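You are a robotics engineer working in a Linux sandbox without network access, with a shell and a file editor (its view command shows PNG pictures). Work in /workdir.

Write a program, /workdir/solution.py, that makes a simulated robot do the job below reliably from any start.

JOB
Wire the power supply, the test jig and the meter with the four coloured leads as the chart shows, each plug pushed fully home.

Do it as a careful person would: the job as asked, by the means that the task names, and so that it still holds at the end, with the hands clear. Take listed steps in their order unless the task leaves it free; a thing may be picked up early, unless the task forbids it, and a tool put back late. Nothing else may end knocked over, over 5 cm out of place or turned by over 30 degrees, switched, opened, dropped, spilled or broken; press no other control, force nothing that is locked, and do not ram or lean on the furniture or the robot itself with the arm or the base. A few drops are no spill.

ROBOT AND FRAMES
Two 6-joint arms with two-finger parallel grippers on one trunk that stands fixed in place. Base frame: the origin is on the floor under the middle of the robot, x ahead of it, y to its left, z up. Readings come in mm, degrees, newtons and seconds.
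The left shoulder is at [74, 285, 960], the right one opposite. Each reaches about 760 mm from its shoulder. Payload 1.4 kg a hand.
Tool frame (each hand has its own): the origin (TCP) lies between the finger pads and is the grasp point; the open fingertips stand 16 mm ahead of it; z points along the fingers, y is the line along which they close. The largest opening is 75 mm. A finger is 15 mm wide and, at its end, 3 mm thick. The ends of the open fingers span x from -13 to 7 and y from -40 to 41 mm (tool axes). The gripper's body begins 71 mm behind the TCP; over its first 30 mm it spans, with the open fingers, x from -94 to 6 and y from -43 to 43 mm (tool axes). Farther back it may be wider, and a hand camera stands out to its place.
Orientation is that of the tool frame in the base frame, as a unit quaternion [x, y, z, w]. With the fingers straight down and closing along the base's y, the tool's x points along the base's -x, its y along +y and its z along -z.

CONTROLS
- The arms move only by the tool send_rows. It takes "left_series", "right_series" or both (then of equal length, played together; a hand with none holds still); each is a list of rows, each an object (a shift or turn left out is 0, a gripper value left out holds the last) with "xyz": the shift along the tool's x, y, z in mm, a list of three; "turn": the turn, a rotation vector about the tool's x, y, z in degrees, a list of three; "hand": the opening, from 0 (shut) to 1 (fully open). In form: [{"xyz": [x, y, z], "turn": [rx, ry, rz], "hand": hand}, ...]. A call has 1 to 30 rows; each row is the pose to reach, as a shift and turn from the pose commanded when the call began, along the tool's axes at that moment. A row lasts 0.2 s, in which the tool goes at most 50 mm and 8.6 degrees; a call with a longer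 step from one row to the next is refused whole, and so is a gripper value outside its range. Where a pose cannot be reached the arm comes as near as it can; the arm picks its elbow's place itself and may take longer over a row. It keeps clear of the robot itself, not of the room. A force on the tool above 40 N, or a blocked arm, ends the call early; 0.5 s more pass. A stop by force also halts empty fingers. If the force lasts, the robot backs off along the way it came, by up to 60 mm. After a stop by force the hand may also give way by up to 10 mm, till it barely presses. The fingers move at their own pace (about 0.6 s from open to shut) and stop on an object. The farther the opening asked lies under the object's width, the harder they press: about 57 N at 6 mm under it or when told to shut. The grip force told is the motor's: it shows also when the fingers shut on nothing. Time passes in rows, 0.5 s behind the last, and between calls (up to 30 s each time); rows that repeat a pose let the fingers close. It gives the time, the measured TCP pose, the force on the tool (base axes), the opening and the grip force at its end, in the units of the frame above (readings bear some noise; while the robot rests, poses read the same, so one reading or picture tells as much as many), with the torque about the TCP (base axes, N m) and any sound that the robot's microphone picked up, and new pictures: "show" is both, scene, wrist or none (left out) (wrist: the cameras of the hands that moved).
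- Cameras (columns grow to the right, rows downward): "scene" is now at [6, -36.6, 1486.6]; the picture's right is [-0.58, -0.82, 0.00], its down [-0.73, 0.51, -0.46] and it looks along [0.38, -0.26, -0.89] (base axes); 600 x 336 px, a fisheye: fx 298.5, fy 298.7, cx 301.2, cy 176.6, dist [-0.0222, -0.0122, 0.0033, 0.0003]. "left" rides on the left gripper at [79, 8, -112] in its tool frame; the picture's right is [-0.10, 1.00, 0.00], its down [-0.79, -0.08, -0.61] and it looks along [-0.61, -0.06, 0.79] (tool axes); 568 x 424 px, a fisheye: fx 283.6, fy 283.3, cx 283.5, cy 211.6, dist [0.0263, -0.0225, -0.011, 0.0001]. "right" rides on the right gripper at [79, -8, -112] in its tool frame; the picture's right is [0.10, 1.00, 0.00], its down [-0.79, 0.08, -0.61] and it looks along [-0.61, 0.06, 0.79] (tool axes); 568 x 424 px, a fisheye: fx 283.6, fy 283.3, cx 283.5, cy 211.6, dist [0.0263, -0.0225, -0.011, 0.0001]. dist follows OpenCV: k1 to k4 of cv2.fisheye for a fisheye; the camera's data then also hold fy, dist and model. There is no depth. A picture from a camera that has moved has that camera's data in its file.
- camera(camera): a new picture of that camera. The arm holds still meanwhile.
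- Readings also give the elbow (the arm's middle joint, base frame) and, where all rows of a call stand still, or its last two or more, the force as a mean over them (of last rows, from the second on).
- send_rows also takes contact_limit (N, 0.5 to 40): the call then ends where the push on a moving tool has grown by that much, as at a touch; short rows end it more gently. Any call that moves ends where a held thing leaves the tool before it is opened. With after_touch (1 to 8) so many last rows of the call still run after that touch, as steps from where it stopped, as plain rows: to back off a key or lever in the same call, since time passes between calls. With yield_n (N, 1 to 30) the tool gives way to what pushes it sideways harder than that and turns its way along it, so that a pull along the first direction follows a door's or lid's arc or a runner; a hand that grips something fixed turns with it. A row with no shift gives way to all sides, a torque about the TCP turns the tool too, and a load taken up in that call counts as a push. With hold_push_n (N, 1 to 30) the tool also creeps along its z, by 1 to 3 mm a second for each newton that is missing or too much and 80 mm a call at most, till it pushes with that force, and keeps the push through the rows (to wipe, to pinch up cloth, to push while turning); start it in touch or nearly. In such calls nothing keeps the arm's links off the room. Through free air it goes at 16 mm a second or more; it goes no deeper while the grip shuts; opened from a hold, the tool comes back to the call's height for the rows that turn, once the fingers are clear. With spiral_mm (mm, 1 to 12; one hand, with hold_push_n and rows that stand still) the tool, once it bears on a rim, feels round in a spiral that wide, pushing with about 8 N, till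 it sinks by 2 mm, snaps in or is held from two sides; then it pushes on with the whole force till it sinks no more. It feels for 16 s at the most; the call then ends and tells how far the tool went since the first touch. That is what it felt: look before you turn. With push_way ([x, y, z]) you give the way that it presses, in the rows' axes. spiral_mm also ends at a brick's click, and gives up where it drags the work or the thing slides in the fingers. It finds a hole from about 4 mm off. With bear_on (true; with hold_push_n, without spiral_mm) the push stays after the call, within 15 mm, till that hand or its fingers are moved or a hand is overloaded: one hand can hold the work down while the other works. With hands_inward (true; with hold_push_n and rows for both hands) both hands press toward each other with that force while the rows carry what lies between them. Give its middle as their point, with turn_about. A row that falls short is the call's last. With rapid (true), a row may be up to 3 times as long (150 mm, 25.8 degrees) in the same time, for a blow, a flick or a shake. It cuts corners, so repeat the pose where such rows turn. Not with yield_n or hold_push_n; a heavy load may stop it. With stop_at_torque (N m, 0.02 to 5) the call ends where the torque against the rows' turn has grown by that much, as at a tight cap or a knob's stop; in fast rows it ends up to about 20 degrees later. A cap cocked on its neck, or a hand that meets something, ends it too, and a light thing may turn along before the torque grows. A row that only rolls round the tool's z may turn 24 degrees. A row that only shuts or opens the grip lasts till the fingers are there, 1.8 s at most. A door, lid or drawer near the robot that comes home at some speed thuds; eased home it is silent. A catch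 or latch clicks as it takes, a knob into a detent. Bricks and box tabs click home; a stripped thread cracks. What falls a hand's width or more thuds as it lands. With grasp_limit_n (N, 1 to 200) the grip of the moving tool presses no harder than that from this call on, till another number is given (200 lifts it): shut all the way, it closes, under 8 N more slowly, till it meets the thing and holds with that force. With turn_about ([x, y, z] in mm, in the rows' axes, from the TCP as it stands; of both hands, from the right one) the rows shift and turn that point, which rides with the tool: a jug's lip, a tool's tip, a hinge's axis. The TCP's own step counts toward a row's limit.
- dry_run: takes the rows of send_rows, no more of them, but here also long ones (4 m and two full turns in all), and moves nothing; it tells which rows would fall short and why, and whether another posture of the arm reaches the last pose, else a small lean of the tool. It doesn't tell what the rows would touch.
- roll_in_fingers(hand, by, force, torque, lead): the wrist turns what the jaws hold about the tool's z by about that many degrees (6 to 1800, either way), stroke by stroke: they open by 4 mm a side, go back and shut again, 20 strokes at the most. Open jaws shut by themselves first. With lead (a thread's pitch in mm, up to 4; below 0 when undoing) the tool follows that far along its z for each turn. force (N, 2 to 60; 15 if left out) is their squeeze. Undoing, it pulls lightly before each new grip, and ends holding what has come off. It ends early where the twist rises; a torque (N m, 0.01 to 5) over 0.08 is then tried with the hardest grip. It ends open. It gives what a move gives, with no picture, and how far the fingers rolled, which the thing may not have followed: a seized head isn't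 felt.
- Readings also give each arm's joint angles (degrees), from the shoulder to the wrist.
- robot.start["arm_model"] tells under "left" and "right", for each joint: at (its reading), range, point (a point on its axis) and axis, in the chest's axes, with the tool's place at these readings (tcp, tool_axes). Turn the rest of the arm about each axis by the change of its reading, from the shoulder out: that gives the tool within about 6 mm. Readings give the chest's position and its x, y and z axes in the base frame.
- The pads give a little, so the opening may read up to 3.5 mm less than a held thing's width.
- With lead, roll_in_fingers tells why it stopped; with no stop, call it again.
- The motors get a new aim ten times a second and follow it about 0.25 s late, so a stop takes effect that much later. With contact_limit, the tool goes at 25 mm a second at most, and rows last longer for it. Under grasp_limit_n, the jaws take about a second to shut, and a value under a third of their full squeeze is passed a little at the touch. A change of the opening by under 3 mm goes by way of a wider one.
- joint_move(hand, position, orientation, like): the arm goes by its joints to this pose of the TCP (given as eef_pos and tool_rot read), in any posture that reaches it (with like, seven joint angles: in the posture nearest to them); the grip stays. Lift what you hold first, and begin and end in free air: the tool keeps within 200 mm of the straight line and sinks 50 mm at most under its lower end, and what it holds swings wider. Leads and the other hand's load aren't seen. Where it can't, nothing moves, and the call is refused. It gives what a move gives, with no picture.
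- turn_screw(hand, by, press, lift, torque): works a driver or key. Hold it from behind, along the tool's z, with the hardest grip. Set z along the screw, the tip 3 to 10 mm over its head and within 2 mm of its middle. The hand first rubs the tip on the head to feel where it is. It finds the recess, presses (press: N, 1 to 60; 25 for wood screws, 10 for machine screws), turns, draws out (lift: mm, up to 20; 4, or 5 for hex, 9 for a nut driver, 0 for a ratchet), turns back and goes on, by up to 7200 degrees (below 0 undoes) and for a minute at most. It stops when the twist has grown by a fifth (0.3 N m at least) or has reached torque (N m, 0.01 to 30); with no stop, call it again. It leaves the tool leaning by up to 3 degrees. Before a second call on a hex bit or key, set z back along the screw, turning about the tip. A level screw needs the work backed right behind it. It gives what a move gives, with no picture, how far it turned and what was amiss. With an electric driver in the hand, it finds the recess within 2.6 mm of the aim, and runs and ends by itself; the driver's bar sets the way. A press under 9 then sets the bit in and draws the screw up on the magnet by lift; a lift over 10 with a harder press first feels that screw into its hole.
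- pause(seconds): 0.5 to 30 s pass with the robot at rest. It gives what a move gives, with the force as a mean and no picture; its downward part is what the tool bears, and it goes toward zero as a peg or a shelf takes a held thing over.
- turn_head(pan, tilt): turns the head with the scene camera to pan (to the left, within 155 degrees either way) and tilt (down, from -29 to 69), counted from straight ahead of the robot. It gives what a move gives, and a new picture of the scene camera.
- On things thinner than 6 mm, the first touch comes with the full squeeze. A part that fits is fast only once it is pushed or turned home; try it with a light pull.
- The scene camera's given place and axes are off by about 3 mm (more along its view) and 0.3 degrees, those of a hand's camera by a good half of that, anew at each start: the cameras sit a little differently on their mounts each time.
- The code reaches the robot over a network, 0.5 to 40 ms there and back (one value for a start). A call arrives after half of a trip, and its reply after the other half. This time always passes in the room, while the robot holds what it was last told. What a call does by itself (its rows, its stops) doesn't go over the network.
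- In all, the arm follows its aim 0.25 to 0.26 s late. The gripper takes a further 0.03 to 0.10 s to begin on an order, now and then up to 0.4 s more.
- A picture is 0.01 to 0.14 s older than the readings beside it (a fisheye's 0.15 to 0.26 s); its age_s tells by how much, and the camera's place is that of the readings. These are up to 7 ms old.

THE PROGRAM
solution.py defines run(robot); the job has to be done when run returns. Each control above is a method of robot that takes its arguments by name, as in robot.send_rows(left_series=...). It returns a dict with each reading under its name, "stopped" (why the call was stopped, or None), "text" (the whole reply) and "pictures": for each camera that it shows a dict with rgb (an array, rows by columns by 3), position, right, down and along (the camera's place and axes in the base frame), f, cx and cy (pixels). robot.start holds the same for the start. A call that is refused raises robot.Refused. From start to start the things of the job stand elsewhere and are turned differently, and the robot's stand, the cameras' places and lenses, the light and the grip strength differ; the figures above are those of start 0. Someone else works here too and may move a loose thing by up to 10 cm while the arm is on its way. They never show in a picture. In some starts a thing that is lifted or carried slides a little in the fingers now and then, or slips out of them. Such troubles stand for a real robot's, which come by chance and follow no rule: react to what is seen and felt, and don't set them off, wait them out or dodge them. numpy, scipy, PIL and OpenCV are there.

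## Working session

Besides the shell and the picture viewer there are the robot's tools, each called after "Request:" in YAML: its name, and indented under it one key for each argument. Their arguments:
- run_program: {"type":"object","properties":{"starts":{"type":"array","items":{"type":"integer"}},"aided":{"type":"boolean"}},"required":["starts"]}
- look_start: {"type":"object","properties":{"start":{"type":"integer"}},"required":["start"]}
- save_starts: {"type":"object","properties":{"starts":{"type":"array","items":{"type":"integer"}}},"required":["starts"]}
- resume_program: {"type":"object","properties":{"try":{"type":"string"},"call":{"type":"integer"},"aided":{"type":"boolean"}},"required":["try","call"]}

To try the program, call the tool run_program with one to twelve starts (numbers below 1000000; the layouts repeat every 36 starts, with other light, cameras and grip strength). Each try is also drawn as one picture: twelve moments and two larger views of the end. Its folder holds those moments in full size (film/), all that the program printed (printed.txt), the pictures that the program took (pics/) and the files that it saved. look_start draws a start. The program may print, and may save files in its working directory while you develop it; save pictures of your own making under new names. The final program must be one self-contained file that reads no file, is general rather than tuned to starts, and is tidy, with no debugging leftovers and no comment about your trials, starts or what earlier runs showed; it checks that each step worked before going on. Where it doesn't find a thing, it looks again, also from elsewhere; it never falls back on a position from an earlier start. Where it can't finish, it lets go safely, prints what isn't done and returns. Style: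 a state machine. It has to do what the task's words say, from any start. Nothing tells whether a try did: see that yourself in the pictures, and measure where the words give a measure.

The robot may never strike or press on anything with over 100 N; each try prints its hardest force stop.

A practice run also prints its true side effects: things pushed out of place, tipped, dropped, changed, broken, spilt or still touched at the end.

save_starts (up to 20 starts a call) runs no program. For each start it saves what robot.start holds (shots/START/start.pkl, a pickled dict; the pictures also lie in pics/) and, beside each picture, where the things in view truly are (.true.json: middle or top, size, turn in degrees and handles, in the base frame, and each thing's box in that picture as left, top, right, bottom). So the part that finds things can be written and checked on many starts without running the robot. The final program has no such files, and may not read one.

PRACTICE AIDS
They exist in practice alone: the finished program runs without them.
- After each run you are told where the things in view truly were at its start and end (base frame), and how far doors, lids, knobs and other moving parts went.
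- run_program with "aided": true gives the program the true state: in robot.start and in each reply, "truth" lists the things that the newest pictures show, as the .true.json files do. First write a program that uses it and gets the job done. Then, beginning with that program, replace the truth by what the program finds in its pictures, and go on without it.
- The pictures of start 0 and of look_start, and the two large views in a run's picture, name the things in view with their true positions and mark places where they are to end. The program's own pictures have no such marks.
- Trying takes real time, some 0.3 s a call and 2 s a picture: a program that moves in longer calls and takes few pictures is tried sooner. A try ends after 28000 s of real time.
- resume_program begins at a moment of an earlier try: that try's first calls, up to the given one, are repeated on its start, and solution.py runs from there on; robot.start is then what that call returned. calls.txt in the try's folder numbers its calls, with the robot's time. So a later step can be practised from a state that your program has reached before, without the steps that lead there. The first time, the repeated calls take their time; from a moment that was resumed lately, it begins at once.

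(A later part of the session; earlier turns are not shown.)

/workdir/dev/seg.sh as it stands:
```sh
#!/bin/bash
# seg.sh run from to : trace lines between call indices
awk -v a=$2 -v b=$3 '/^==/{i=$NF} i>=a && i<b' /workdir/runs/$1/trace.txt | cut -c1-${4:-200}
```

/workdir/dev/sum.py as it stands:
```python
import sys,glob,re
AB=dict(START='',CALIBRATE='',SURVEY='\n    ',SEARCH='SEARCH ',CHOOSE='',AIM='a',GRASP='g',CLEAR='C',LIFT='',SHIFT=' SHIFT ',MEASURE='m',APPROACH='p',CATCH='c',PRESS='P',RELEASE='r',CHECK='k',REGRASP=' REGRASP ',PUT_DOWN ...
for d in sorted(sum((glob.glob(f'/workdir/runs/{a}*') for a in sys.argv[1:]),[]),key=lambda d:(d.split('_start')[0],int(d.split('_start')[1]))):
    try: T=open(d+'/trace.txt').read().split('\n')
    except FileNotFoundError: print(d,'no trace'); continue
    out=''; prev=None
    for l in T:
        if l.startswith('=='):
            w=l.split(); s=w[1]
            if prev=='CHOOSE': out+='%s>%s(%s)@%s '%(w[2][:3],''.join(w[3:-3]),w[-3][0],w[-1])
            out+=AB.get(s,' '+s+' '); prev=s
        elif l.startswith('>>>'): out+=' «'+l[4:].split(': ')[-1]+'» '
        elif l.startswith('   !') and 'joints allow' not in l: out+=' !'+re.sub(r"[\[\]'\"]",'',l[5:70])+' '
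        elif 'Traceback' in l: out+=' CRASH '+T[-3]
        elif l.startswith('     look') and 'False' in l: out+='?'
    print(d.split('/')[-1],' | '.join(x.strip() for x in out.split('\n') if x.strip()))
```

Request:
run_program:
  starts: [201,203,205,207,209,211,213,215,217,219,221,223]
  aided: true

```text
start 201: the program ran to its end; ended at 901 s after 542 calls; force stops 0; side effects: none; picture: runs/036_start201/film.png
truly, at the start (base frame, mm): black test lead middle [206.0, 171.0, 730.0]; black plug middle [312.0, 251.0, 746.0], turned -87.0 degrees; black plug middle [319.0, 101.0, 747.0], turned -87.0 degrees; red test lead middle [344.0, 136.0, 743.0]; red plug middle [473.0, 214.0, 746.0], turned -109.0 degrees; red plug middle [424.0, 72.0, 746.0], turned -109.0 degrees; blue test lead middle [341.0, -18.0, 743.0]; blue plug middle [467.0, 30.0, 746.0], turned -103.0 degrees; blue plug middle [433.0, -116.0, 746.0], turned -103.0 degrees; yellow test lead middle [276.0, -246.0, 742.0]; yellow plug middle [408.0, -222.0, 746.0], turned -114.0 degrees; yellow plug middle [348.0, -360.0, 746.0], turned -114.0 degrees
truly, at the end (base frame, mm): black test lead middle [430.0, 160.0, 759.0]; black plug middle [523.0, 275.0, 785.0], turned -90.0 degrees; black plug middle [523.0, 100.0, 785.0], turned -90.0 degrees; red test lead middle [427.0, 133.0, 757.0]; red plug middle [523.0, 220.0, 785.0], turned -91.0 degrees; red plug middle [523.0, 50.0, 785.0], turned -90.0 degrees; blue test lead middle [429.0, -205.0, 758.0]; blue plug middle [523.0, -100.0, 785.0], turned -90.0 degrees; blue plug middle [523.0, -330.0, 785.0], turned -90.0 degrees; yellow test lead middle [428.0, -121.0, 758.0]; yellow plug middle [523.0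, 0.0, 785.0], turned -90.0 degrees; yellow plug middle [523.0, -220.0, 785.0], turned -90.0 degrees; spool of grey wire middle [545.0, -545.0, 763.0], turned -90.0 degrees; spool of purple wire middle [545.0, -460.0, 763.0], turned -90.0 degrees; carton of cable ties middle [545.0, 545.0, 760.0], turned -93.0 degrees; carton of crimps middle [545.0, 460.0, 760.0], turned -91.0 degrees
black plug for 0 V: not carried to its socket
black plug for IN -: not carried to its socket
black plug for IN -: not carried to its socket

start 203: the program ran to its end; ended at 866 s after 478 calls; force stops 0; side effects: none; picture: runs/036_start203/film.png
truly, at the start (base frame, mm): black test lead middle [355.0, 308.0, 743.0]; black plug middle [454.0, 399.0, 746.0], turned -81.0 degrees; black plug middle [476.0, 250.0, 746.0], turned -81.0 degrees; red test lead middle [361.0, 8.0, 744.0]; red plug middle [481.0, 66.0, 746.0], turned -98.0 degrees; red plug middle [460.0, -83.0, 746.0], turned -98.0 degrees; blue test lead middle [361.0, -76.0, 743.0]; blue plug middle [483.0, -19.0, 746.0], turned -99.0 degrees; blue plug middle [460.0, -167.0, 746.0], turned -99.0 degrees; yellow test lead middle [307.0, -284.0, 743.0]; yellow plug middle [435.0, -244.0, 746.0], turned -106.0 degrees; yellow plug middle [392.0, -388.0, 746.0], turned -106.0 degrees; spool of purple wire middle [545.0, -460.0, 763.0], turned -90.0 degrees; spool of grey wire middle [545.0, -545.0, 763.0], turned -90.0 degrees; spool of green wire middle [630.0, -460.0, 763.0], turned -90.0 degrees; spool of orange wire middle [630.0, -545.0, 763.0], turned -90.0 degrees
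truly, at the end (base frame, mm): black test lead middle [418.0, 190.0, 760.0]; black plug middle [523.0, 275.0, 785.0], turned -90.0 degrees; black plug middle [523.0, 100.0, 785.0], turned -90.0 degrees; red test lead middle [416.0, 135.0, 763.0]; red plug middle [523.0, 220.0, 785.0], turned -90.0 degrees; red plug middle [523.0, 50.0, 785.0], turned -90.0 degrees; blue test lead middle [427.0, -203.0, 759.0]; blue plug middle [523.0, -100.0, 785.0], turned -90.0 degrees; blue plug middle [523.0, -330.0, 785.0], turned -91.0 degrees; yellow test lead middle [427.0, -129.0, 761.0]; yellow plug middle [523.0, 0.0, 785.0], turned -89.0 degrees; yellow plug middle [523.0, -220.0, 785.0], turned -90.0 degrees; spool of grey wire middle [545.0, -545.0, 763.0], turned -90.0 degrees; carton of cable ties middle [545.0, 545.0, 760.0], turned -93.0 degrees; spool of purple wire middle [545.0, -460.0, 763.0], turned -90.0 degrees; carton of crimps middle [545.0, 460.0, 760.0], turned -91.0 degrees
black plug for IN -: slipped
black plug for IN -: slipped
black plug for 0 V: not carried to its socket

start 205: the program ran to its end; ended at 831 s after 459 calls; force stops 0; side effects: none; picture: runs/036_start205/film.png
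truly, at the start (base frame, mm): black test lead middle [333.0, 116.0, 744.0]; black plug middle [390.0, 239.0, 747.0], turned -57.0 degrees; black plug middle [467.0, 110.0, 746.0], turned -59.0 degrees; red test lead middle [343.0, 134.0, 743.0]; red plug middle [470.0, 178.0, 746.0], turned -103.0 degrees; red plug middle [430.0, 30.0, 747.0], turned -106.0 degrees; blue test lead middle [355.0, -103.0, 743.0]; blue plug middle [469.0, -32.0, 746.0], turned -92.0 degrees; blue plug middle [463.0, -182.0, 746.0], turned -92.0 degrees; yellow test lead middle [361.0, -311.0, 743.0]; yellow plug middle [479.0, -248.0, 746.0], turned -96.0 degrees; yellow plug middle [464.0, -397.0, 746.0], turned -96.0 degrees; carton of crimps middle [545.0, 460.0, 760.0], turned -91.0 degrees; carton of cable ties middle [545.0, 545.0, 760.0], turned -93.0 degrees; carton of ferrules middle [630.0, 460.0, 770.0], turned -87.0 degrees; carton of test clips middle [630.0, 545.0, 770.0], turned -89.0 degrees
truly, at the end (base frame, mm): black test lead middle [418.0, 182.0, 759.0]; black plug middle [523.0, 275.0, 785.0], turned -90.0 degrees; black plug middle [523.0, 100.0, 785.0], turned -90.0 degrees; red test lead middle [416.0, 138.0, 764.0]; red plug middle [523.0, 220.0, 785.0], turned -90.0 degrees; red plug middle [523.0, 50.0, 785.0], turned -90.0 degrees; blue test lead middle [424.0, -211.0, 760.0]; blue plug middle [523.0, -100.0, 785.0], turned -90.0 degrees; blue plug middle [523.0, -330.0, 785.0], turned -90.0 degrees; yellow test lead middle [422.0, -112.0, 760.0]; yellow plug middle [523.0, 0.0, 785.0], turned -90.0 degrees; yellow plug middle [523.0, -220.0, 785.0], turned -90.0 degrees; carton of cable ties middle [545.0, 545.0, 760.0], turned -93.0 degrees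; spool of grey wire middle [545.0, -545.0, 763.0], turned -90.0 degrees; carton of crimps middle [545.0, 460.0, 760.0], turned -91.0 degrees; spool of purple wire middle [545.0, -460.0, 763.0], turned -90.0 degrees
blue plug for COM: not carried to its socket
yellow plug for A: slipped
yellow plug for VOLT: not carried to its socket

start 207: the program ran to its end; ended at 882 s after 485 calls; force stops 0; side effects: none; picture: runs/036_start207/film.png
truly, at the start (base frame, mm): black test lead middle [296.0, 314.0, 743.0]; black plug middle [421.0, 363.0, 746.0], turned -102.0 degrees; black plug middle [389.0, 217.0, 746.0], turned -102.0 degrees; red test lead middle [269.0, 45.0, 742.0]; red plug middle [400.0, 74.0, 746.0], turned -111.0 degrees; red plug middle [345.0, -65.0, 747.0], turned -111.0 degrees; blue test lead middle [321.0, -122.0, 743.0]; blue plug middle [405.0, -17.0, 746.0], turned -73.0 degrees; blue plug middle [450.0, -160.0, 746.0], turned -73.0 degrees; yellow test lead middle [335.0, -349.0, 743.0]; yellow plug middle [377.0, -221.0, 746.0], turned -52.0 degrees; yellow plug middle [469.0, -340.0, 746.0], turned -52.0 degrees
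truly, at the end (base frame, mm): black test lead middle [417.0, 188.0, 761.0]; black plug middle [523.0, 275.0, 785.0], turned -90.0 degrees; black plug middle [523.0, 100.0, 785.0], turned -90.0 degrees; red test lead middle [416.0, 136.0, 763.0]; red plug middle [523.0, 220.0, 785.0], turned -91.0 degrees; red plug middle [523.0, 50.0, 785.0], turned -90.0 degrees; blue test lead middle [424.0, -214.0, 758.0]; blue plug middle [523.0, -100.0, 785.0], turned -90.0 degrees; blue plug middle [523.0, -330.0, 785.0], turned -90.0 degrees; yellow test lead middle [422.0, -111.0, 760.0]; yellow plug middle [523.0, 0.0, 785.0], turned -90.0 degrees; yellow plug middle [523.0, -220.0, 785.0], turned -90.0 degrees; spool of grey wire middle [545.0, -545.0, 763.0], turned -90.0 degrees; carton of cable ties middle [545.0, 545.0, 760.0], turned -93.0 degrees; spool of purple wire middle [545.0, -460.0, 763.0], turned -90.0 degrees; carton of crimps middle [545.0, 460.0, 760.0], turned -91.0 degrees
black plug for IN -: slipped
red plug for 24 V: not carried to its socket
red plug for IN +: not carried to its socket

start 209: the program ran to its end; ended at 857 s after 475 calls; force stops 0; side effects: none; picture: runs/036_start209/film.png
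truly, at the start (base frame, mm): black test lead middle [313.0, 250.0, 743.0]; black plug middle [434.0, 309.0, 746.0], turned -98.0 degrees; black plug middle [414.0, 161.0, 746.0], turned -98.0 degrees; red test lead middle [267.0, 181.0, 744.0]; red plug middle [379.0, 256.0, 746.0], turned -90.0 degrees; red plug middle [378.0, 106.0, 746.0], turned -90.0 degrees; blue test lead middle [299.0, -20.0, 743.0]; blue plug middle [427.0, 23.0, 746.0], turned -106.0 degrees; blue plug middle [386.0, -122.0, 746.0], turned -106.0 degrees; yellow test lead middle [308.0, -312.0, 743.0]; yellow plug middle [374.0, -195.0, 746.0], turned -63.0 degrees; yellow plug middle [441.0, -329.0, 746.0], turned -63.0 degrees; carton of crimps middle [495.0, 510.0, 760.0], turned -91.0 degrees; carton of ferrules middle [580.0, 510.0, 770.0], turned -87.0 degrees
truly, at the end (base frame, mm): black test lead middle [367.0, 243.0, 760.0]; black plug middle [473.0, 325.0, 785.0], turned -90.0 degrees; black plug middle [472.0, 150.0, 785.0], turned -90.0 degrees; red test lead middle [366.0, 188.0, 763.0]; red plug middle [473.0, 270.0, 785.0], turned -90.0 degrees; red plug middle [473.0, 100.0, 785.0], turned -90.0 degrees; blue test lead middle [374.0, -163.0, 759.0]; blue plug middle [473.0, -50.0, 785.0], turned -90.0 degrees; blue plug middle [473.0, -280.0, 785.0], turned -90.0 degrees; yellow test lead middle [372.0, -61.0, 760.0]; yellow plug middle [473.0, 50.0, 785.0], turned -89.0 degrees; yellow plug middle [473.0, -170.0, 785.0], turned -90.0 degrees; spool of grey wire middle [495.0, -495.0, 763.0], turned -90.0 degrees; carton of crimps middle [495.0, 510.0, 760.0], turned -91.0 degrees; carton of cable ties middle [495.0, 595.0, 760.0], turned -93.0 degrees; spool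 of purple wire middle [495.0, -410.0, 763.0], turned -90.0 degrees
red plug for IN +: slipped
red plug for IN +: not carried to its socket
red plug for IN +: not carried to its socket

start 211: the program ran to its end; ended at 835 s after 457 calls; force stops 0; side effects: none; picture: runs/036_start211/film.png
truly, at the start (base frame, mm): black test lead middle [343.0, 209.0, 743.0]; black plug middle [441.0, 302.0, 746.0], turned -81.0 degrees; black plug middle [466.0, 154.0, 746.0], turned -80.0 degrees; red test lead middle [324.0, 149.0, 744.0]; red plug middle [425.0, 238.0, 746.0], turned -81.0 degrees; red plug middle [445.0, 90.0, 746.0], turned -82.0 degrees; blue test lead middle [290.0, -31.0, 743.0]; blue plug middle [408.0, 35.0, 746.0], turned -95.0 degrees; blue plug middle [395.0, -114.0, 746.0], turned -95.0 degrees; yellow test lead middle [313.0, -314.0, 743.0]; yellow plug middle [396.0, -209.0, 746.0], turned -72.0 degrees; yellow plug middle [442.0, -352.0, 746.0], turned -72.0 degrees
truly, at the end (base frame, mm): black test lead middle [417.0, 239.0, 760.0]; black plug middle [523.0, 325.0, 785.0], turned -90.0 degrees; black plug middle [523.0, 150.0, 785.0], turned -90.0 degrees; red test lead middle [416.0, 188.0, 763.0]; red plug middle [523.0, 270.0, 785.0], turned -90.0 degrees; red plug middle [523.0, 100.0, 785.0], turned -90.0 degrees; blue test lead middle [424.0, -163.0, 759.0]; blue plug middle [523.0, -50.0, 785.0], turned -90.0 degrees; blue plug middle [523.0, -280.0, 785.0], turned -90.0 degrees; yellow test lead middle [422.0, -62.0, 760.0]; yellow plug middle [523.0, 50.0, 785.0], turned -90.0 degrees; yellow plug middle [523.0, -170.0, 785.0], turned -90.0 degrees; spool of grey wire middle [545.0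, -495.0, 763.0], turned -90.0 degrees; carton of crimps middle [545.0, 510.0, 760.0], turned -91.0 degrees; spool of purple wire middle [545.0, -410.0, 763.0], turned -90.0 degrees; carton of cable ties middle [545.0, 595.0, 760.0], turned -93.0 degrees
black plug for IN -: not carried to its socket
red plug for 24 V: slipped
blue plug for COM: slipped

start 213: the program ran to its end; ended at 788 s after 438 calls; force stops 0; side effects: none; picture: runs/036_start213/film.png
truly, at the start (base frame, mm): black test lead middle [349.0, 399.0, 743.0]; black plug middle [470.0, 457.0, 746.0], turned -99.0 degrees; black plug middle [448.0, 308.0, 746.0], turned -99.0 degrees; red test lead middle [357.0, 187.0, 743.0]; red plug middle [479.0, 244.0, 746.0], turned -99.0 degrees; red plug middle [456.0, 95.0, 746.0], turned -99.0 degrees; blue test lead middle [297.0, -19.0, 743.0]; blue plug middle [420.0, 36.0, 746.0], turned -100.0 degrees; blue plug middle [393.0, -112.0, 746.0], turned -100.0 degrees; yellow test lead middle [317.0, -267.0, 743.0]; yellow plug middle [421.0, -182.0, 746.0], turned -85.0 degrees; yellow plug middle [434.0, -332.0, 746.0], turned -85.0 degrees; spool of purple wire middle [545.0, -410.0, 763.0], turned -90.0 degrees; spool of grey wire middle [545.0, -495.0, 763.0], turned -90.0 degrees; spool of green wire middle [630.0, -410.0, 763.0], turned -90.0 degrees; spool of orange wire middle [630.0, -495.0, 763.0], turned -90.0 degrees
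truly, at the end (base frame, mm): black test lead middle [419.0, 231.0, 761.0]; black plug middle [523.0, 325.0, 785.0], turned -90.0 degrees; black plug middle [523.0, 150.0, 785.0], turned -90.0 degrees; red test lead middle [421.0, 205.0, 761.0]; red plug middle [523.0, 270.0, 785.0], turned -90.0 degrees; red plug middle [523.0, 100.0, 785.0], turned -90.0 degrees; blue test lead middle [424.0, -164.0, 759.0]; blue plug middle [523.0, -50.0, 785.0], turned -90.0 degrees; blue plug middle [523.0, -280.0, 785.0], turned -90.0 degrees; yellow test lead middle [422.0, -62.0, 759.0]; yellow plug middle [523.0, 50.0, 785.0], turned -90.0 degrees; yellow plug middle [523.0, -170.0, 785.0], turned -90.0 degrees; carton of crimps middle [545.0, 510.0, 760.0], turned -91.0 degrees; spool of grey wire middle [545.0, -495.0, 763.0], turned -90.0 degrees; carton of cable ties middle [545.0, 595.0, 760.0], turned -93.0 degrees; spool of purple wire middle [545.0, -410.0, 763.0], turned -90.0 degrees
yellow plug for A: slipped
yellow plug for VOLT: slipped

start 215: the program ran to its end; ended at 819 s after 455 calls; force stops 0; side effects: none; picture: runs/036_start215/film.png
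truly, at the start (base frame, mm): black test lead middle [328.0, 224.0, 744.0]; black plug middle [464.0, 234.0, 746.0], turned -121.0 degrees; black plug middle [387.0, 104.0, 746.0], turned -119.0 degrees; red test lead middle [343.0, 121.0, 743.0]; red plug middle [459.0, 189.0, 746.0], turned -94.0 degrees; red plug middle [450.0, 39.0, 746.0], turned -93.0 degrees; blue test lead middle [317.0, -41.0, 744.0]; blue plug middle [451.0, -50.0, 746.0], turned -128.0 degrees; blue plug middle [358.0, -170.0, 746.0], turned -129.0 degrees; yellow test lead middle [308.0, -188.0, 743.0]; yellow plug middle [417.0, -108.0, 746.0], turned -88.0 degrees; yellow plug middle [421.0, -258.0, 746.0], turned -88.0 degrees
truly, at the end (base frame, mm): black test lead middle [418.0, 182.0, 761.0]; black plug middle [523.0, 275.0, 785.0], turned -90.0 degrees; black plug middle [523.0, 100.0, 785.0], turned -90.0 degrees; red test lead middle [420.0, 152.0, 759.0]; red plug middle [523.0, 220.0, 785.0], turned -90.0 degrees; red plug middle [523.0, 50.0, 785.0], turned -90.0 degrees; blue test lead middle [424.0, -214.0, 759.0]; blue plug middle [523.0, -100.0, 785.0], turned -90.0 degrees; blue plug middle [523.0, -330.0, 785.0], turned -90.0 degrees; yellow test lead middle [424.0, -108.0, 760.0]; yellow plug middle [523.0, 0.0, 785.0], turned -90.0 degrees; yellow plug middle [523.0, -220.0, 785.0], turned -90.0 degrees; spool of grey wire middle [545.0, -545.0, 763.0], turned -90.0 degrees; carton of cable ties middle [545.0, 545.0, 760.0], turned -93.0 degrees; spool of purple wire middle [545.0, -460.0, 763.0], turned -90.0 degrees; carton of crimps middle [545.0, 460.0, 760.0], turned -91.0 degrees
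black plug for 0 V: slipped
black plug for IN -: slipped
red plug for IN +: not carried to its socket

start 217: the program ran to its end; ended at 793 s after 429 calls; force stops 0; side effects: none; picture: runs/036_start217/film.png
truly, at the start (base frame, mm): black test lead middle [351.0, 235.0, 743.0]; black plug middle [482.0, 265.0, 746.0], turned -111.0 degrees; black plug middle [428.0, 125.0, 746.0], turned -111.0 degrees; red test lead middle [284.0, -26.0, 744.0]; red plug middle [383.0, 63.0, 746.0], turned -84.0 degrees; red plug middle [406.0, -84.0, 746.0], turned -82.0 degrees; blue test lead middle [309.0, -54.0, 743.0]; blue plug middle [440.0, -17.0, 746.0], turned -107.0 degrees; blue plug middle [390.0, -159.0, 746.0], turned -108.0 degrees; yellow test lead middle [310.0, -240.0, 743.0]; yellow plug middle [444.0, -234.0, 746.0], turned -121.0 degrees; yellow plug middle [366.0, -362.0, 746.0], turned -121.0 degrees; spool of purple wire middle [545.0, -460.0, 763.0], turned -90.0 degrees; spool of grey wire middle [545.0, -545.0, 763.0], turned -90.0 degrees; spool of green wire middle [630.0, -460.0, 763.0], turned -90.0 degrees; spool of orange wire middle [630.0, -545.0, 763.0], turned -90.0 degrees
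truly, at the end (base frame, mm): black test lead middle [418.0, 194.0, 759.0]; black plug middle [523.0, 275.0, 785.0], turned -90.0 degrees; black plug middle [523.0, 100.0, 785.0], turned -90.0 degrees; red test lead middle [416.0, 136.0, 763.0]; red plug middle [523.0, 220.0, 785.0], turned -90.0 degrees; red plug middle [523.0, 50.0, 785.0], turned -90.0 degrees; blue test lead middle [426.0, -206.0, 759.0]; blue plug middle [523.0, -100.0, 785.0], turned -90.0 degrees; blue plug middle [523.0, -330.0, 785.0], turned -90.0 degrees; yellow test lead middle [429.0, -136.0, 761.0]; yellow plug middle [523.0, 0.0, 785.0], turned -89.0 degrees; yellow plug middle [523.0, -220.0, 785.0], turned -90.0 degrees; spool of grey wire middle [545.0, -545.0, 763.0], turned -90.0 degrees; carton of cable ties middle [545.0, 545.0, 760.0], turned -93.0 degrees; spool of purple wire middle [545.0, -460.0, 763.0], turned -90.0 degrees; carton of crimps middle [545.0, 460.0, 760.0], turned -91.0 degrees
black plug for IN -: not carried to its socket
black plug for IN -: not carried to its socket
red plug for IN +: not carried to its socket

start 219: the program ran to its end; ended at 836 s after 467 calls; force stops 0; side effects: none; picture: runs/036_start219/film.png
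truly, at the start (base frame, mm): black test lead middle [368.0, 188.0, 744.0]; black plug middle [486.0, 254.0, 746.0], turned -95.0 degrees; black plug middle [473.0, 105.0, 746.0], turned -95.0 degrees; red test lead middle [324.0, 72.0, 743.0]; red plug middle [417.0, 169.0, 746.0], turned -78.0 degrees; red plug middle [449.0, 23.0, 746.0], turned -78.0 degrees; blue test lead middle [340.0, -121.0, 743.0]; blue plug middle [431.0, -23.0, 746.0], turned -77.0 degrees; blue plug middle [466.0, -169.0, 746.0], turned -77.0 degrees; yellow test lead middle [296.0, -306.0, 743.0]; yellow plug middle [382.0, -202.0, 746.0], turned -74.0 degrees; yellow plug middle [424.0, -346.0, 746.0], turned -74.0 degrees; carton of crimps middle [545.0, 460.0, 760.0], turned -91.0 degrees; carton of cable ties middle [545.0, 545.0, 760.0], turned -93.0 degrees; carton of ferrules middle [630.0, 460.0, 770.0], turned -87.0 degrees; carton of test clips middle [630.0, 545.0, 770.0], turned -89.0 degrees
truly, at the end (base frame, mm): black test lead middle [416.0, 188.0, 762.0]; black plug middle [523.0, 275.0, 785.0], turned -90.0 degrees; black plug middle [523.0, 100.0, 785.0], turned -90.0 degrees; red test lead middle [418.0, 137.0, 760.0]; red plug middle [523.0, 220.0, 785.0], turned -91.0 degrees; red plug middle [523.0, 50.0, 785.0], turned -90.0 degrees; blue test lead middle [424.0, -213.0, 759.0]; blue plug middle [523.0, -100.0, 785.0], turned -90.0 degrees; blue plug middle [523.0, -330.0, 785.0], turned -90.0 degrees; yellow test lead middle [422.0, -110.0, 761.0]; yellow plug middle [523.0, 0.0, 785.0], turned -90.0 degrees; yellow plug middle [523.0, -220.0, 785.0], turned -90.0 degrees; carton of cable ties middle [545.0, 545.0, 760.0], turned -93.0 degrees;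 carton of crimps middle [545.0, 460.0, 760.0], turned -91.0 degrees; spool of grey wire middle [545.0, -545.0, 763.0], turned -90.0 degrees; spool of purple wire middle [545.0, -460.0, 763.0], turned -90.0 degrees
black plug for 0 V: slipped
red plug for 24 V: not carried to its socket
red plug for 24 V: not carried to its socket

start 221: the program ran to its end; ended at 818 s after 451 calls; force stops 0; side effects: none; picture: runs/036_start221/film.png
truly, at the start (base frame, mm): black test lead middle [348.0, 353.0, 743.0]; black plug middle [468.0, 413.0, 746.0], turned -97.0 degrees; black plug middle [449.0, 265.0, 746.0], turned -97.0 degrees; red test lead middle [281.0, -45.0, 743.0]; red plug middle [348.0, 71.0, 746.0], turned -62.0 degrees; red plug middle [413.0, -60.0, 746.0], turned -63.0 degrees; blue test lead middle [314.0, -50.0, 743.0]; blue plug middle [446.0, -3.0, 746.0], turned -105.0 degrees; blue plug middle [395.0, -150.0, 746.0], turned -99.0 degrees; yellow test lead middle [284.0, -278.0, 743.0]; yellow plug middle [401.0, -213.0, 746.0], turned -95.0 degrees; yellow plug middle [388.0, -363.0, 746.0], turned -95.0 degrees
truly, at the end (base frame, mm): black test lead middle [417.0, 187.0, 761.0]; black plug middle [523.0, 275.0, 785.0], turned -90.0 degrees; black plug middle [523.0, 100.0, 785.0], turned -90.0 degrees; red test lead middle [416.0, 135.0, 763.0]; red plug middle [523.0, 220.0, 785.0], turned -91.0 degrees; red plug middle [523.0, 50.0, 785.0], turned -90.0 degrees; blue test lead middle [429.0, -208.0, 758.0]; blue plug middle [523.0, -100.0, 785.0], turned -90.0 degrees; blue plug middle [523.0, -330.0, 785.0], turned -90.0 degrees; yellow test lead middle [428.0, -127.0, 759.0]; yellow plug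 middle [523.0, 0.0, 785.0], turned -89.0 degrees; yellow plug middle [523.0, -220.0, 785.0], turned -90.0 degrees; carton of cable ties middle [545.0, 545.0, 760.0], turned -93.0 degrees; carton of crimps middle [545.0, 460.0, 760.0], turned -91.0 degrees; spool of grey wire middle [545.0, -545.0, 763.0], turned -90.0 degrees; spool of purple wire middle [545.0, -460.0, 763.0], turned -90.0 degrees
black plug for IN -: not carried to its socket
black plug for 0 V: slipped
red plug for 24 V: not carried to its socket

start 223: the program ran to its end; ended at 769 s after 522 calls; force stops 0; side effects: none; picture: runs/036_start223/film.png
truly, at the start (base frame, mm): black test lead middle [283.0, 316.0, 743.0]; black plug middle [346.0, 435.0, 746.0], turned -62.0 degrees; black plug middle [417.0, 303.0, 746.0], turned -62.0 degrees; red test lead middle [241.0, 111.0, 744.0]; red plug middle [335.0, 211.0, 746.0], turned -78.0 degrees; red plug middle [365.0, 63.0, 746.0], turned -75.0 degrees; blue test lead middle [244.0, 96.0, 743.0]; blue plug middle [377.0, 117.0, 746.0], turned -117.0 degrees; blue plug middle [312.0, -19.0, 746.0], turned -116.0 degrees; yellow test lead middle [301.0, -192.0, 743.0]; yellow plug middle [435.0, -189.0, 746.0], turned -123.0 degrees; yellow plug middle [353.0, -315.0, 746.0], turned -123.0 degrees
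truly, at the end (base frame, mm): black test lead middle [367.0, 239.0, 761.0]; black plug middle [473.0, 325.0, 785.0], turned -90.0 degrees; black plug middle [473.0, 150.0, 785.0], turned -90.0 degrees; red test lead middle [368.0, 184.0, 759.0]; red plug middle [473.0, 270.0, 785.0], turned -91.0 degrees; red plug middle [473.0, 100.0, 785.0], turned -90.0 degrees; blue test lead middle [374.0, -164.0, 759.0]; blue plug middle [473.0, -50.0, 785.0], turned -90.0 degrees; blue plug middle [473.0, -280.0, 785.0], turned -90.0 degrees; yellow test lead middle [373.0, -63.0, 759.0]; yellow plug middle [473.0, 50.0, 785.0], turned -90.0 degrees; yellow plug middle [473.0, -170.0, 785.0], turned -90.0 degrees; spool of grey wire middle [495.0, -495.0, 763.0], turned -90.0 degrees; carton of crimps middle [495.0, 510.0, 760.0], turned -91.0 degrees; carton of cable ties middle [495.0, 595.0, 760.0], turned -93.0 degrees; spool of purple wire middle [495.0, -410.0, 763.0], turned -90.0 degrees
red plug for 24 V: not carried to its socket
```

```bash
cd /workdir; python3 dev/sum.py 036
```

```text
036_start201 bla>0V(l)@21 a SHIFT ag «DROP in MEASURE» m «not carried to its socket»  PUTDOWN | bla>0V(l)@101 agmpcPrk | bla>IN-(l)@135 agC «DROP in MEASURE» m «not carried to its socket»  PUTDOWN | bla>IN-(l)@156 a SHIFT agC «SLIDE in MEASURE» m «not carried to its socket»  PUTDOWN | bla>IN-(l)@193 a SHIFT a SHIFT agCmpppppcPr !257 left hand out of reach, approached as far as the arm can: r k | red>IN+(l)@266 a SHIFT agCmpcPr !309 left hand out of reach, approached as far as the arm can: r k | red>24V(l)@318 agCmpcPr !346 left hand out of reach, approached as far as the arm can: r k | blu>COM(r)@355 agmpcPrk | blu>C(r)@390 agmppcPrk | yel>A(r)@427 a SHIFT agCmppcPrk | yel>VOLT(r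)@480 ag?mpcPrk | I I I I I I I I I F
036_start203 bla>IN-(l)@21 agm «SLIDE in APPROACH» p «slipped»  PUTDOWN | bla>IN-(l)@44 agm «DROP in APPROACH» p «slipped»  PUTDOWN | bla>0V(l)@70 ag «SLIDE in MEASURE» m «not carried to its socket»  PUTDOWN | red>24V(l)@87 agmppcPrk | red>IN+(r)@124 agmppcPrk | blu>COM(r)@163 agmpcPr !191 right hand out of reach, approached as far as the arm can:  k | blu>C(r)@200 agmpcPrk | yel>A(r)@236 agCmppcPr !267 right hand out of reach, approached as far as the arm can:  k | yel>VOLT(r)@276 a SHIFT a SHIFT a SHIFT agCmppcPrk | bla>IN-(l)@358 a SHIFT agmpppcPrk | bla>0V(l)@418 agmppcPrk | I I I I I I I I I F
036_start205 bla>IN-(l)@21 agmpppcPrk | bla>0V(l)@61 agCmppcPrk | red>24V(l)@102 agmpcPrk | red>IN+(l)@136 agmpppcPrk | blu>COM(r)@177 ag «SLIDE in MEASURE» m «not carried to its socket»  PUTDOWN | blu>C(r)@194 agmppcPr !223 right hand out of reach, approached as far as the arm can:  k | blu>COM(r)@232 agmpcPrk | yel>A(r)@268 agm «DROP in APPROACH» p «slipped»  PUTDOWN | yel>A(l)@294 a SHIFT agmpppcPrk | yel>VOLT(r)@360 a SHIFT ag «DROP in MEASURE» m «not carried to its socket»  PUTDOWN | yel>VOLT(r)@391 ag?mppcPrk | I I I I I I I I I F
036_start207 bla>IN-(l)@21 agm «DROP in APPROACH» p «slipped»  PUTDOWN | bla>IN-(l)@47 a SHIFT agmppcPrk | bla>0V(l)@110 agmpcPrk | red>24V(l)@144 ag «SLIDE in MEASURE» m «not carried to its socket»  PUTDOWN | red>IN+(r)@161 a SHIFT ag «DROP in MEASURE» m «not carried to its socket»  PUTDOWN | blu>COM(r)@201 agmppcPrk | blu>C(r)@238 agmppcPrk | red>IN+(r)@275 a SHIFT agCmppcPrk | red>24V(l)@327 agmppcPrk | yel>A(r)@365 a SHIFT agCmpppcPrk | yel>VOLT(r)@420 agmpcPrk | I I I I I I I I I F
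036_start209 bla>0V(l)@21 agmppcWpcPWmpcPWppcPWmpcPrk | bla>IN-(l)@104 agmppcWpcPrk | red>24V(l)@147 agCmpcPrk | red>IN+(l)@183 agm «DROP in APPROACH» p «slipped»  PUTDOWN | red>IN+(l)@208 ag «DROP in MEASURE» m «not carried to its socket»  PUTDOWN | red>IN+(l)@227 ag «DROP in MEASURE» m «not carried to its socket»  PUTDOWN | red>IN+(l)@246 a SHIFT agmppcPrk | blu>COM(r)@301 agmpcPrk | blu>C(r)@336 agmpcPrk | yel>A(r)@370 agCmpcPrk | yel>VOLT(r)@408 agmppcPrk | I I I I I I I I I F
036_start211 bla>0V(l)@21 agmppcPrk | bla>IN-(l)@60 ag «DROP in MEASURE» m «not carried to its socket»  PUTDOWN | bla>IN-(l)@79 agmpppcPrk | red>24V(l)@119 agCm «DROP in APPROACH» p «slipped»  PUTDOWN | red>24V(l)@147 agmppcPrk | red>IN+(l)@184 agmppcPrk | blu>COM(r)@221 agm «DROP in APPROACH» p «slipped»  PUTDOWN | blu>COM(r)@247 agmpcPrk | blu>C(r)@280 agmppcPrk | yel>A(r)@317 a SHIFT agCmpcPrk | yel>VOLT(r)@367 a SHIFT agmppppcPrk | I I I I I I I I I F
036_start213 bla>IN-(l)@21 agmppcPr !52 left hand out of reach, approached as far as the arm can: ro k | bla>0V(l)@61 agmpcPr !89 left hand out of reach, approached as far as the arm can: ro k | red>24V(l)@98 agmppcPr !127 left hand out of reach, approached as far as the arm can: r k | red>IN+(l)@136 agmpcPr !162 left hand out of reach, approached as far as the arm can: r k | blu>COM(r)@171 agmppcPrk | blu>C(r)@208 agmpcPWpppcPrk | yel>A(r)@258 agCm «DROP in APPROACH» p «slipped»  PUTDOWN | yel>A(l)@287 agmpppcPr !320 left hand out of reach, approached as far as the arm can: r k | yel>VOLT(r)@328 a SHIFT agm «DROP in APPROACH» p «slipped»  PUTDOWN | yel>VOLT(r)@367 agmpppcPrk | I I I I I I I I I F
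036_start215 bla>0V(l)@21 agm «DROP in APPROACH» p «slipped»  PUTDOWN | bla>0V(l)@48 agmppcPrk | bla>IN-(l)@85 agm «DROP in APPROACH» p «slipped»  PUTDOWN | bla>IN-(l)@111 a SHIFT agmppcPrk | red>24V(l)@168 agmppcPrk | red>IN+(l)@207 ag «DROP in MEASURE» m «not carried to its socket»  PUTDOWN | red>IN+(l)@226 agmppcPrk | blu>COM(r)@263 agmpcPrk | blu>C(r)@297 agCmppcPr !328 right hand out of reach, approached as far as the arm can:  k | yel>A(r)@337 a SHIFT agmppcPrk | yel>VOLT(r)@386 agCmppcPrk | I I I I I I I I I F
036_start217 bla>0V(l)@21 agmppcPrk | bla>IN-(l)@59 ag «DROP in MEASURE» m «not carried to its socket»  PUTDOWN | bla>IN-(l)@78 ag «DROP in MEASURE» m «not carried to its socket»  PUTDOWN | red>24V(l)@97 agmpppppcPrk | red>IN+(r)@143 ag «DROP in MEASURE» m «not carried to its socket»  PUTDOWN | red>IN+(r)@167 agCmppcPrk | blu>COM(r)@216 agmpcPrk | blu>C(r)@250 agmppcPrk | yel>A(r)@287 agCmpppcPrk | yel>VOLT(r)@329 ag?CmpcPrk | bla>IN-(l)@366 agmppcPrk | I I I I I I I I I F
036_start219 bla>0V(l)@21 agm «SLIDE in APPROACH» p «slipped»  PUTDOWN | bla>IN-(l)@44 agmppcPrk | bla>0V(l)@81 agmppcPrk | red>24V(l)@118 agC «SLIDE in MEASURE» m «not carried to its socket»  PUTDOWN | red>24V(l)@137 ag «DROP in MEASURE» m «not carried to its socket»  PUTDOWN | red>IN+(l)@156 agmppcPrk | red>24V(l)@195 agmpcPrk | blu>COM(r)@229 agmppcPrk | blu>C(r)@267 agmpcPrk | yel>A(r)@301 a SHIFT a SHIFT agmppcPrk | yel>VOLT(r)@370 a SHIFT a SHIFT agmpcWppcPrk | I I I I I I I I I F
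036_start221 bla>IN-(l)@21 ag «DROP in MEASURE» m «not carried to its socket»  PUTDOWN | bla>0V(l)@40 agm «DROP in APPROACH» p «slipped»  PUTDOWN | bla>0V(l)@67 agmpcPrk | bla>IN-(l)@101 agmppcPrk | red>24V(l)@138 ag «DROP in MEASURE» m «not carried to its socket»  PUTDOWN | red>IN+(l)@157 agmppcPrk | red>24V(l)@197 a SHIFT agmppcPrk | blu>COM(r)@252 agmppcPr !282 right hand out of reach, approached as far as the arm can:  k | blu>C(r)@291 agmppcPr !321 right hand out of reach, approached as far as the arm can:  k | yel>A(r)@330 a SHIFT agmppcPrk | yel>VOLT(r)@382 agCmpcPrk | I I I I I I I I I F
036_start223 bla>IN-(l)@21 agmppcPrk | bla>0V(l)@60 agmpppcPrk | red>24V(l)@100 a SHIFT ag «DROP in MEASURE» m «not carried to its socket»  PUTDOWN | red>IN+(l)@148 agmppcPrk | red>24V(l)@186 agmpcPr !213 left hand out of reach, approached as far as the arm can: r k | blu>COM(r)@222 a SHIFT agmppcPrk | blu>C(r)@351 agmpppcPrk | yel>A(r)@392 agmpcPrk | SEARCH yel>VOLT(r)@439 a SHIFT agmpppcPrk | I I I I I I I I I F
```

```bash
cd /workdir; dev/seg.sh 036_start209 21 100 170 | grep -v "^==" | head -70; python3 dev/t_err.py 036_start209 2>&1 | tail -25 | cut -c1-200
```

```text
     look 23 True [2.4 -0.5 2.6 -0.1 -0.4 0.1] 
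   find black 0.76[-61 111 -8] 0.63[-40 258 -8] 0.25[-127 276 165] 0.23[-113 205 180] 0.22[-86 50 -30]
   fit_plug black [-40.3 258.0 6.8] hd -8 d [-0.6 -0.3 0.6] [0.1 3.6 -0.2] share 0.95 loc True
   clutter 0 behind 0 lean -7
     look 27 True [1.4 0.7 0.1 -0.2 -0.2 0.3] 
   fit_plug black [-40.1 258.4 7.1] hd -8 d [0.2 0.5 0.9] [-0.6 -0.6 -0.3] share 1.00 loc True
   lower True 1 [1.0 0.2 0.4]
   held [-1.3 0.0 -0.6] open 11.8
     look 32 True [-1.4 -0.5 0.2 -0.1 0.1 -0.1] tip [-103.0 -0.5 7.8]
   fit_held black tip [-0.0 -1.9 0.5] pitch -0.3 [0.89 0.75 0.82 0.89 0.89 0.62] loc True
     look 34 True [0.3 -1.6 -0.3 -0.1 -0.1 -0.1] tip [-36.7 -1.3 -1.4]
     look 37 True [0.3 -0.4 -0.3 -0.1 -0.1 0.0] tip [-4.8 0.7 -1.4]
   tip [-4.9 0.9 -1.4] seen [-4.8 0.7 -1.4] open 11.8
     look 40 True [0.1 -0.2 0.0 0.0 -0.1 -0.0] tip [-4.4 0.3 -0.3]
   tip [-4.5 0.4 -0.4] seen [-4.4 0.3 -0.3] open 11.8
   tip [1.0 0.6 -4.3] seen [-4.4 0.3 -0.3] open 11.8
     look 45 True [0.1 0.1 -0.1 -0.0 -0.1 -0.0] tip [-4.7 -0.2 -0.7]
   tip [-4.8 -0.2 -0.7] seen [-4.7 -0.2 -0.7] open 11.8
   tip [1.9 0.0 -1.7] seen [-4.7 -0.2 -0.7] open 11.8
     F 3 True [2.7 -0.0 -1.3] 
     F 6 True [3.5 0.0 -0.1] 
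     F 8 True [4.2 -0.0 0.5] 
     F 10 True [4.9 -0.1 0.9] 
     F 0.0 True [2.8 -0.2 -0.2] 
   tip [2.8 -0.2 -0.2] seen [-4.7 -0.2 -0.7] open 11.8
     look 54 True [-0.4 -0.7 -0.2 -0.1 0.1 -0.1] tip [-101.8 23.9 6.3]
   fit_held black tip [-0.0 -1.9 0.6] pitch -0.4 [0.89 0.72 0.81 0.89 0.89 0.63] loc True
     look 56 True [-0.2 -0.4 -0.2 -0.1 -0.0 -0.1] tip [-35.1 3.2 -0.8]
     look 59 True [0.0 0.1 0.0 -0.0 -0.1 0.1] tip [-3.9 0.3 0.6]
   tip [-3.9 0.2 0.5] seen [-3.9 0.3 0.6] open 11.8
   tip [1.5 0.4 -1.9] seen [-3.9 0.3 0.6] open 11.8
     F 3 True [2.5 0.6 -1.1] 
     F 6 True [3.5 0.5 -0.2] 
     F 8 True [4.0 0.0 0.4] 
     F 10 True [4.9 0.1 0.9] 
     F 0.0 True [2.6 -0.1 -0.8] 
   tip [2.6 -0.1 -0.8] seen [-3.9 0.3 0.6] open 11.8
     look 69 True [0.4 0.1 -0.1 0.0 -0.1 0.1] tip [-4.4 2.8 -1.6]
   tip [-4.7 2.8 -1.6] seen [-4.4 2.8 -1.6] open 11.8
     look 72 True [0.1 0.1 0.0 -0.0 -0.1 -0.0] tip [-3.9 1.8 0.5]
   tip [-4.0 1.7 0.4] seen [-3.9 1.8 0.5] open 11.8
   tip [2.0 1.5 -1.2] seen [-3.9 1.8 0.5] open 11.8
     F 3 True [2.8 1.2 -0.7] 
     F 6 True [3.7 1.2 0.1] 
     F 8 True [4.3 1.2 0.4] 
     F 10 True [5.0 0.6 1.1] 
     F 0.0 True [3.2 0.5 -0.4] 
   tip [3.2 0.5 -0.4] seen [-3.9 1.8 0.5] open 11.8
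     look 81 True [-1.1 0.4 0.3 0.0 0.1 -0.0] tip [-101.4 -25.9 8.7]
   fit_held black tip [-0.0 -1.9 0.9] pitch -1.0 [0.89 0.85 0.82 0.89 0.89 0.57] loc True
     look 83 True [0.2 -0.3 0.4 -0.1 -0.1 -0.1] tip [-36.3 -1.3 -0.3]
     look 86 True [0.1 -0.3 -0.0 -0.0 -0.1 -0.0] tip [-4.8 0.2 -0.8]
   tip [-4.8 0.4 -0.8] seen [-4.8 0.2 -0.8] open 11.8
   tip [2.3 0.8 -1.0] seen [-4.8 0.2 -0.8] open 11.8
     F 3 True [3.1 0.9 0.1] 
     F 6 True [4.1 0.3 0.6] 
     F 8 True [10.0 0.0 2.3] 
     F 10 True [12.6 -0.3 2.7] 
     F 12 True [13.7 0.1 2.8] 
     F 14 True [18.1 0.2 3.7] snap
     F 10.0 True [17.5 0.1 2.4] 
     F 2.0 True [15.6 -0.0 1.1] 
   tip [15.6 -0.0 1.1] seen [-4.8 0.2 -0.8] open 11.8
     look 100 True [-0.5 0.2 0.4 0.0 0.4 0.1] 
   gap 0 V -0.3 True
036_start209 red 24 V hd 5 True [ 6.65  0.7  -0.15] pitch 0.2 89
036_start209 red IN + hd -5 True [ 6.22 -0.06 -0.26] pitch 0.2 90
036_start209 black 0 V hd -8 True [5.59 0.29 0.57] pitch 0.2 90
036_start209 black IN - hd -11 True [6.99 0.74 0.35] pitch -0.1 89
036_start209 blue COM hd -14 True [ 8.19  0.98 -0.22] pitch 0.4 90
036_start209 yellow A hd 28 True [ 6.21  0.88 -0.18] pitch 0.3 90
036_start209 blue C hd 44 True [4.74 0.81 0.85] pitch 0.1 90
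036_start209 yellow VOLT hd -45 True [6.72 0.63 0.46] pitch 0.2 90
black 2 [6.29 0.52 0.46] [0.7  0.23 0.11]
red 2 [ 6.43  0.32 -0.21] [0.21 0.38 0.05]
blue 1 [ 8.19  0.98 -0.22] [0. 0. 0.]
yellow 1 [ 6.21  0.88 -0.18] [0. 0. 0.]
0 V 1 [5.59 0.29 0.57] [0. 0. 0.]
24 V 1 [ 6.65  0.7  -0.15] [0. 0. 0.]
IN - 1 [6.99 0.74 0.35] [0. 0. 0.]
IN + 1 [ 6.22 -0.06 -0.26] [0. 0. 0.]
A 1 [ 6.21  0.88 -0.18] [0. 0. 0.]
COM 1 [ 8.19  0.98 -0.22] [0. 0. 0.]
```

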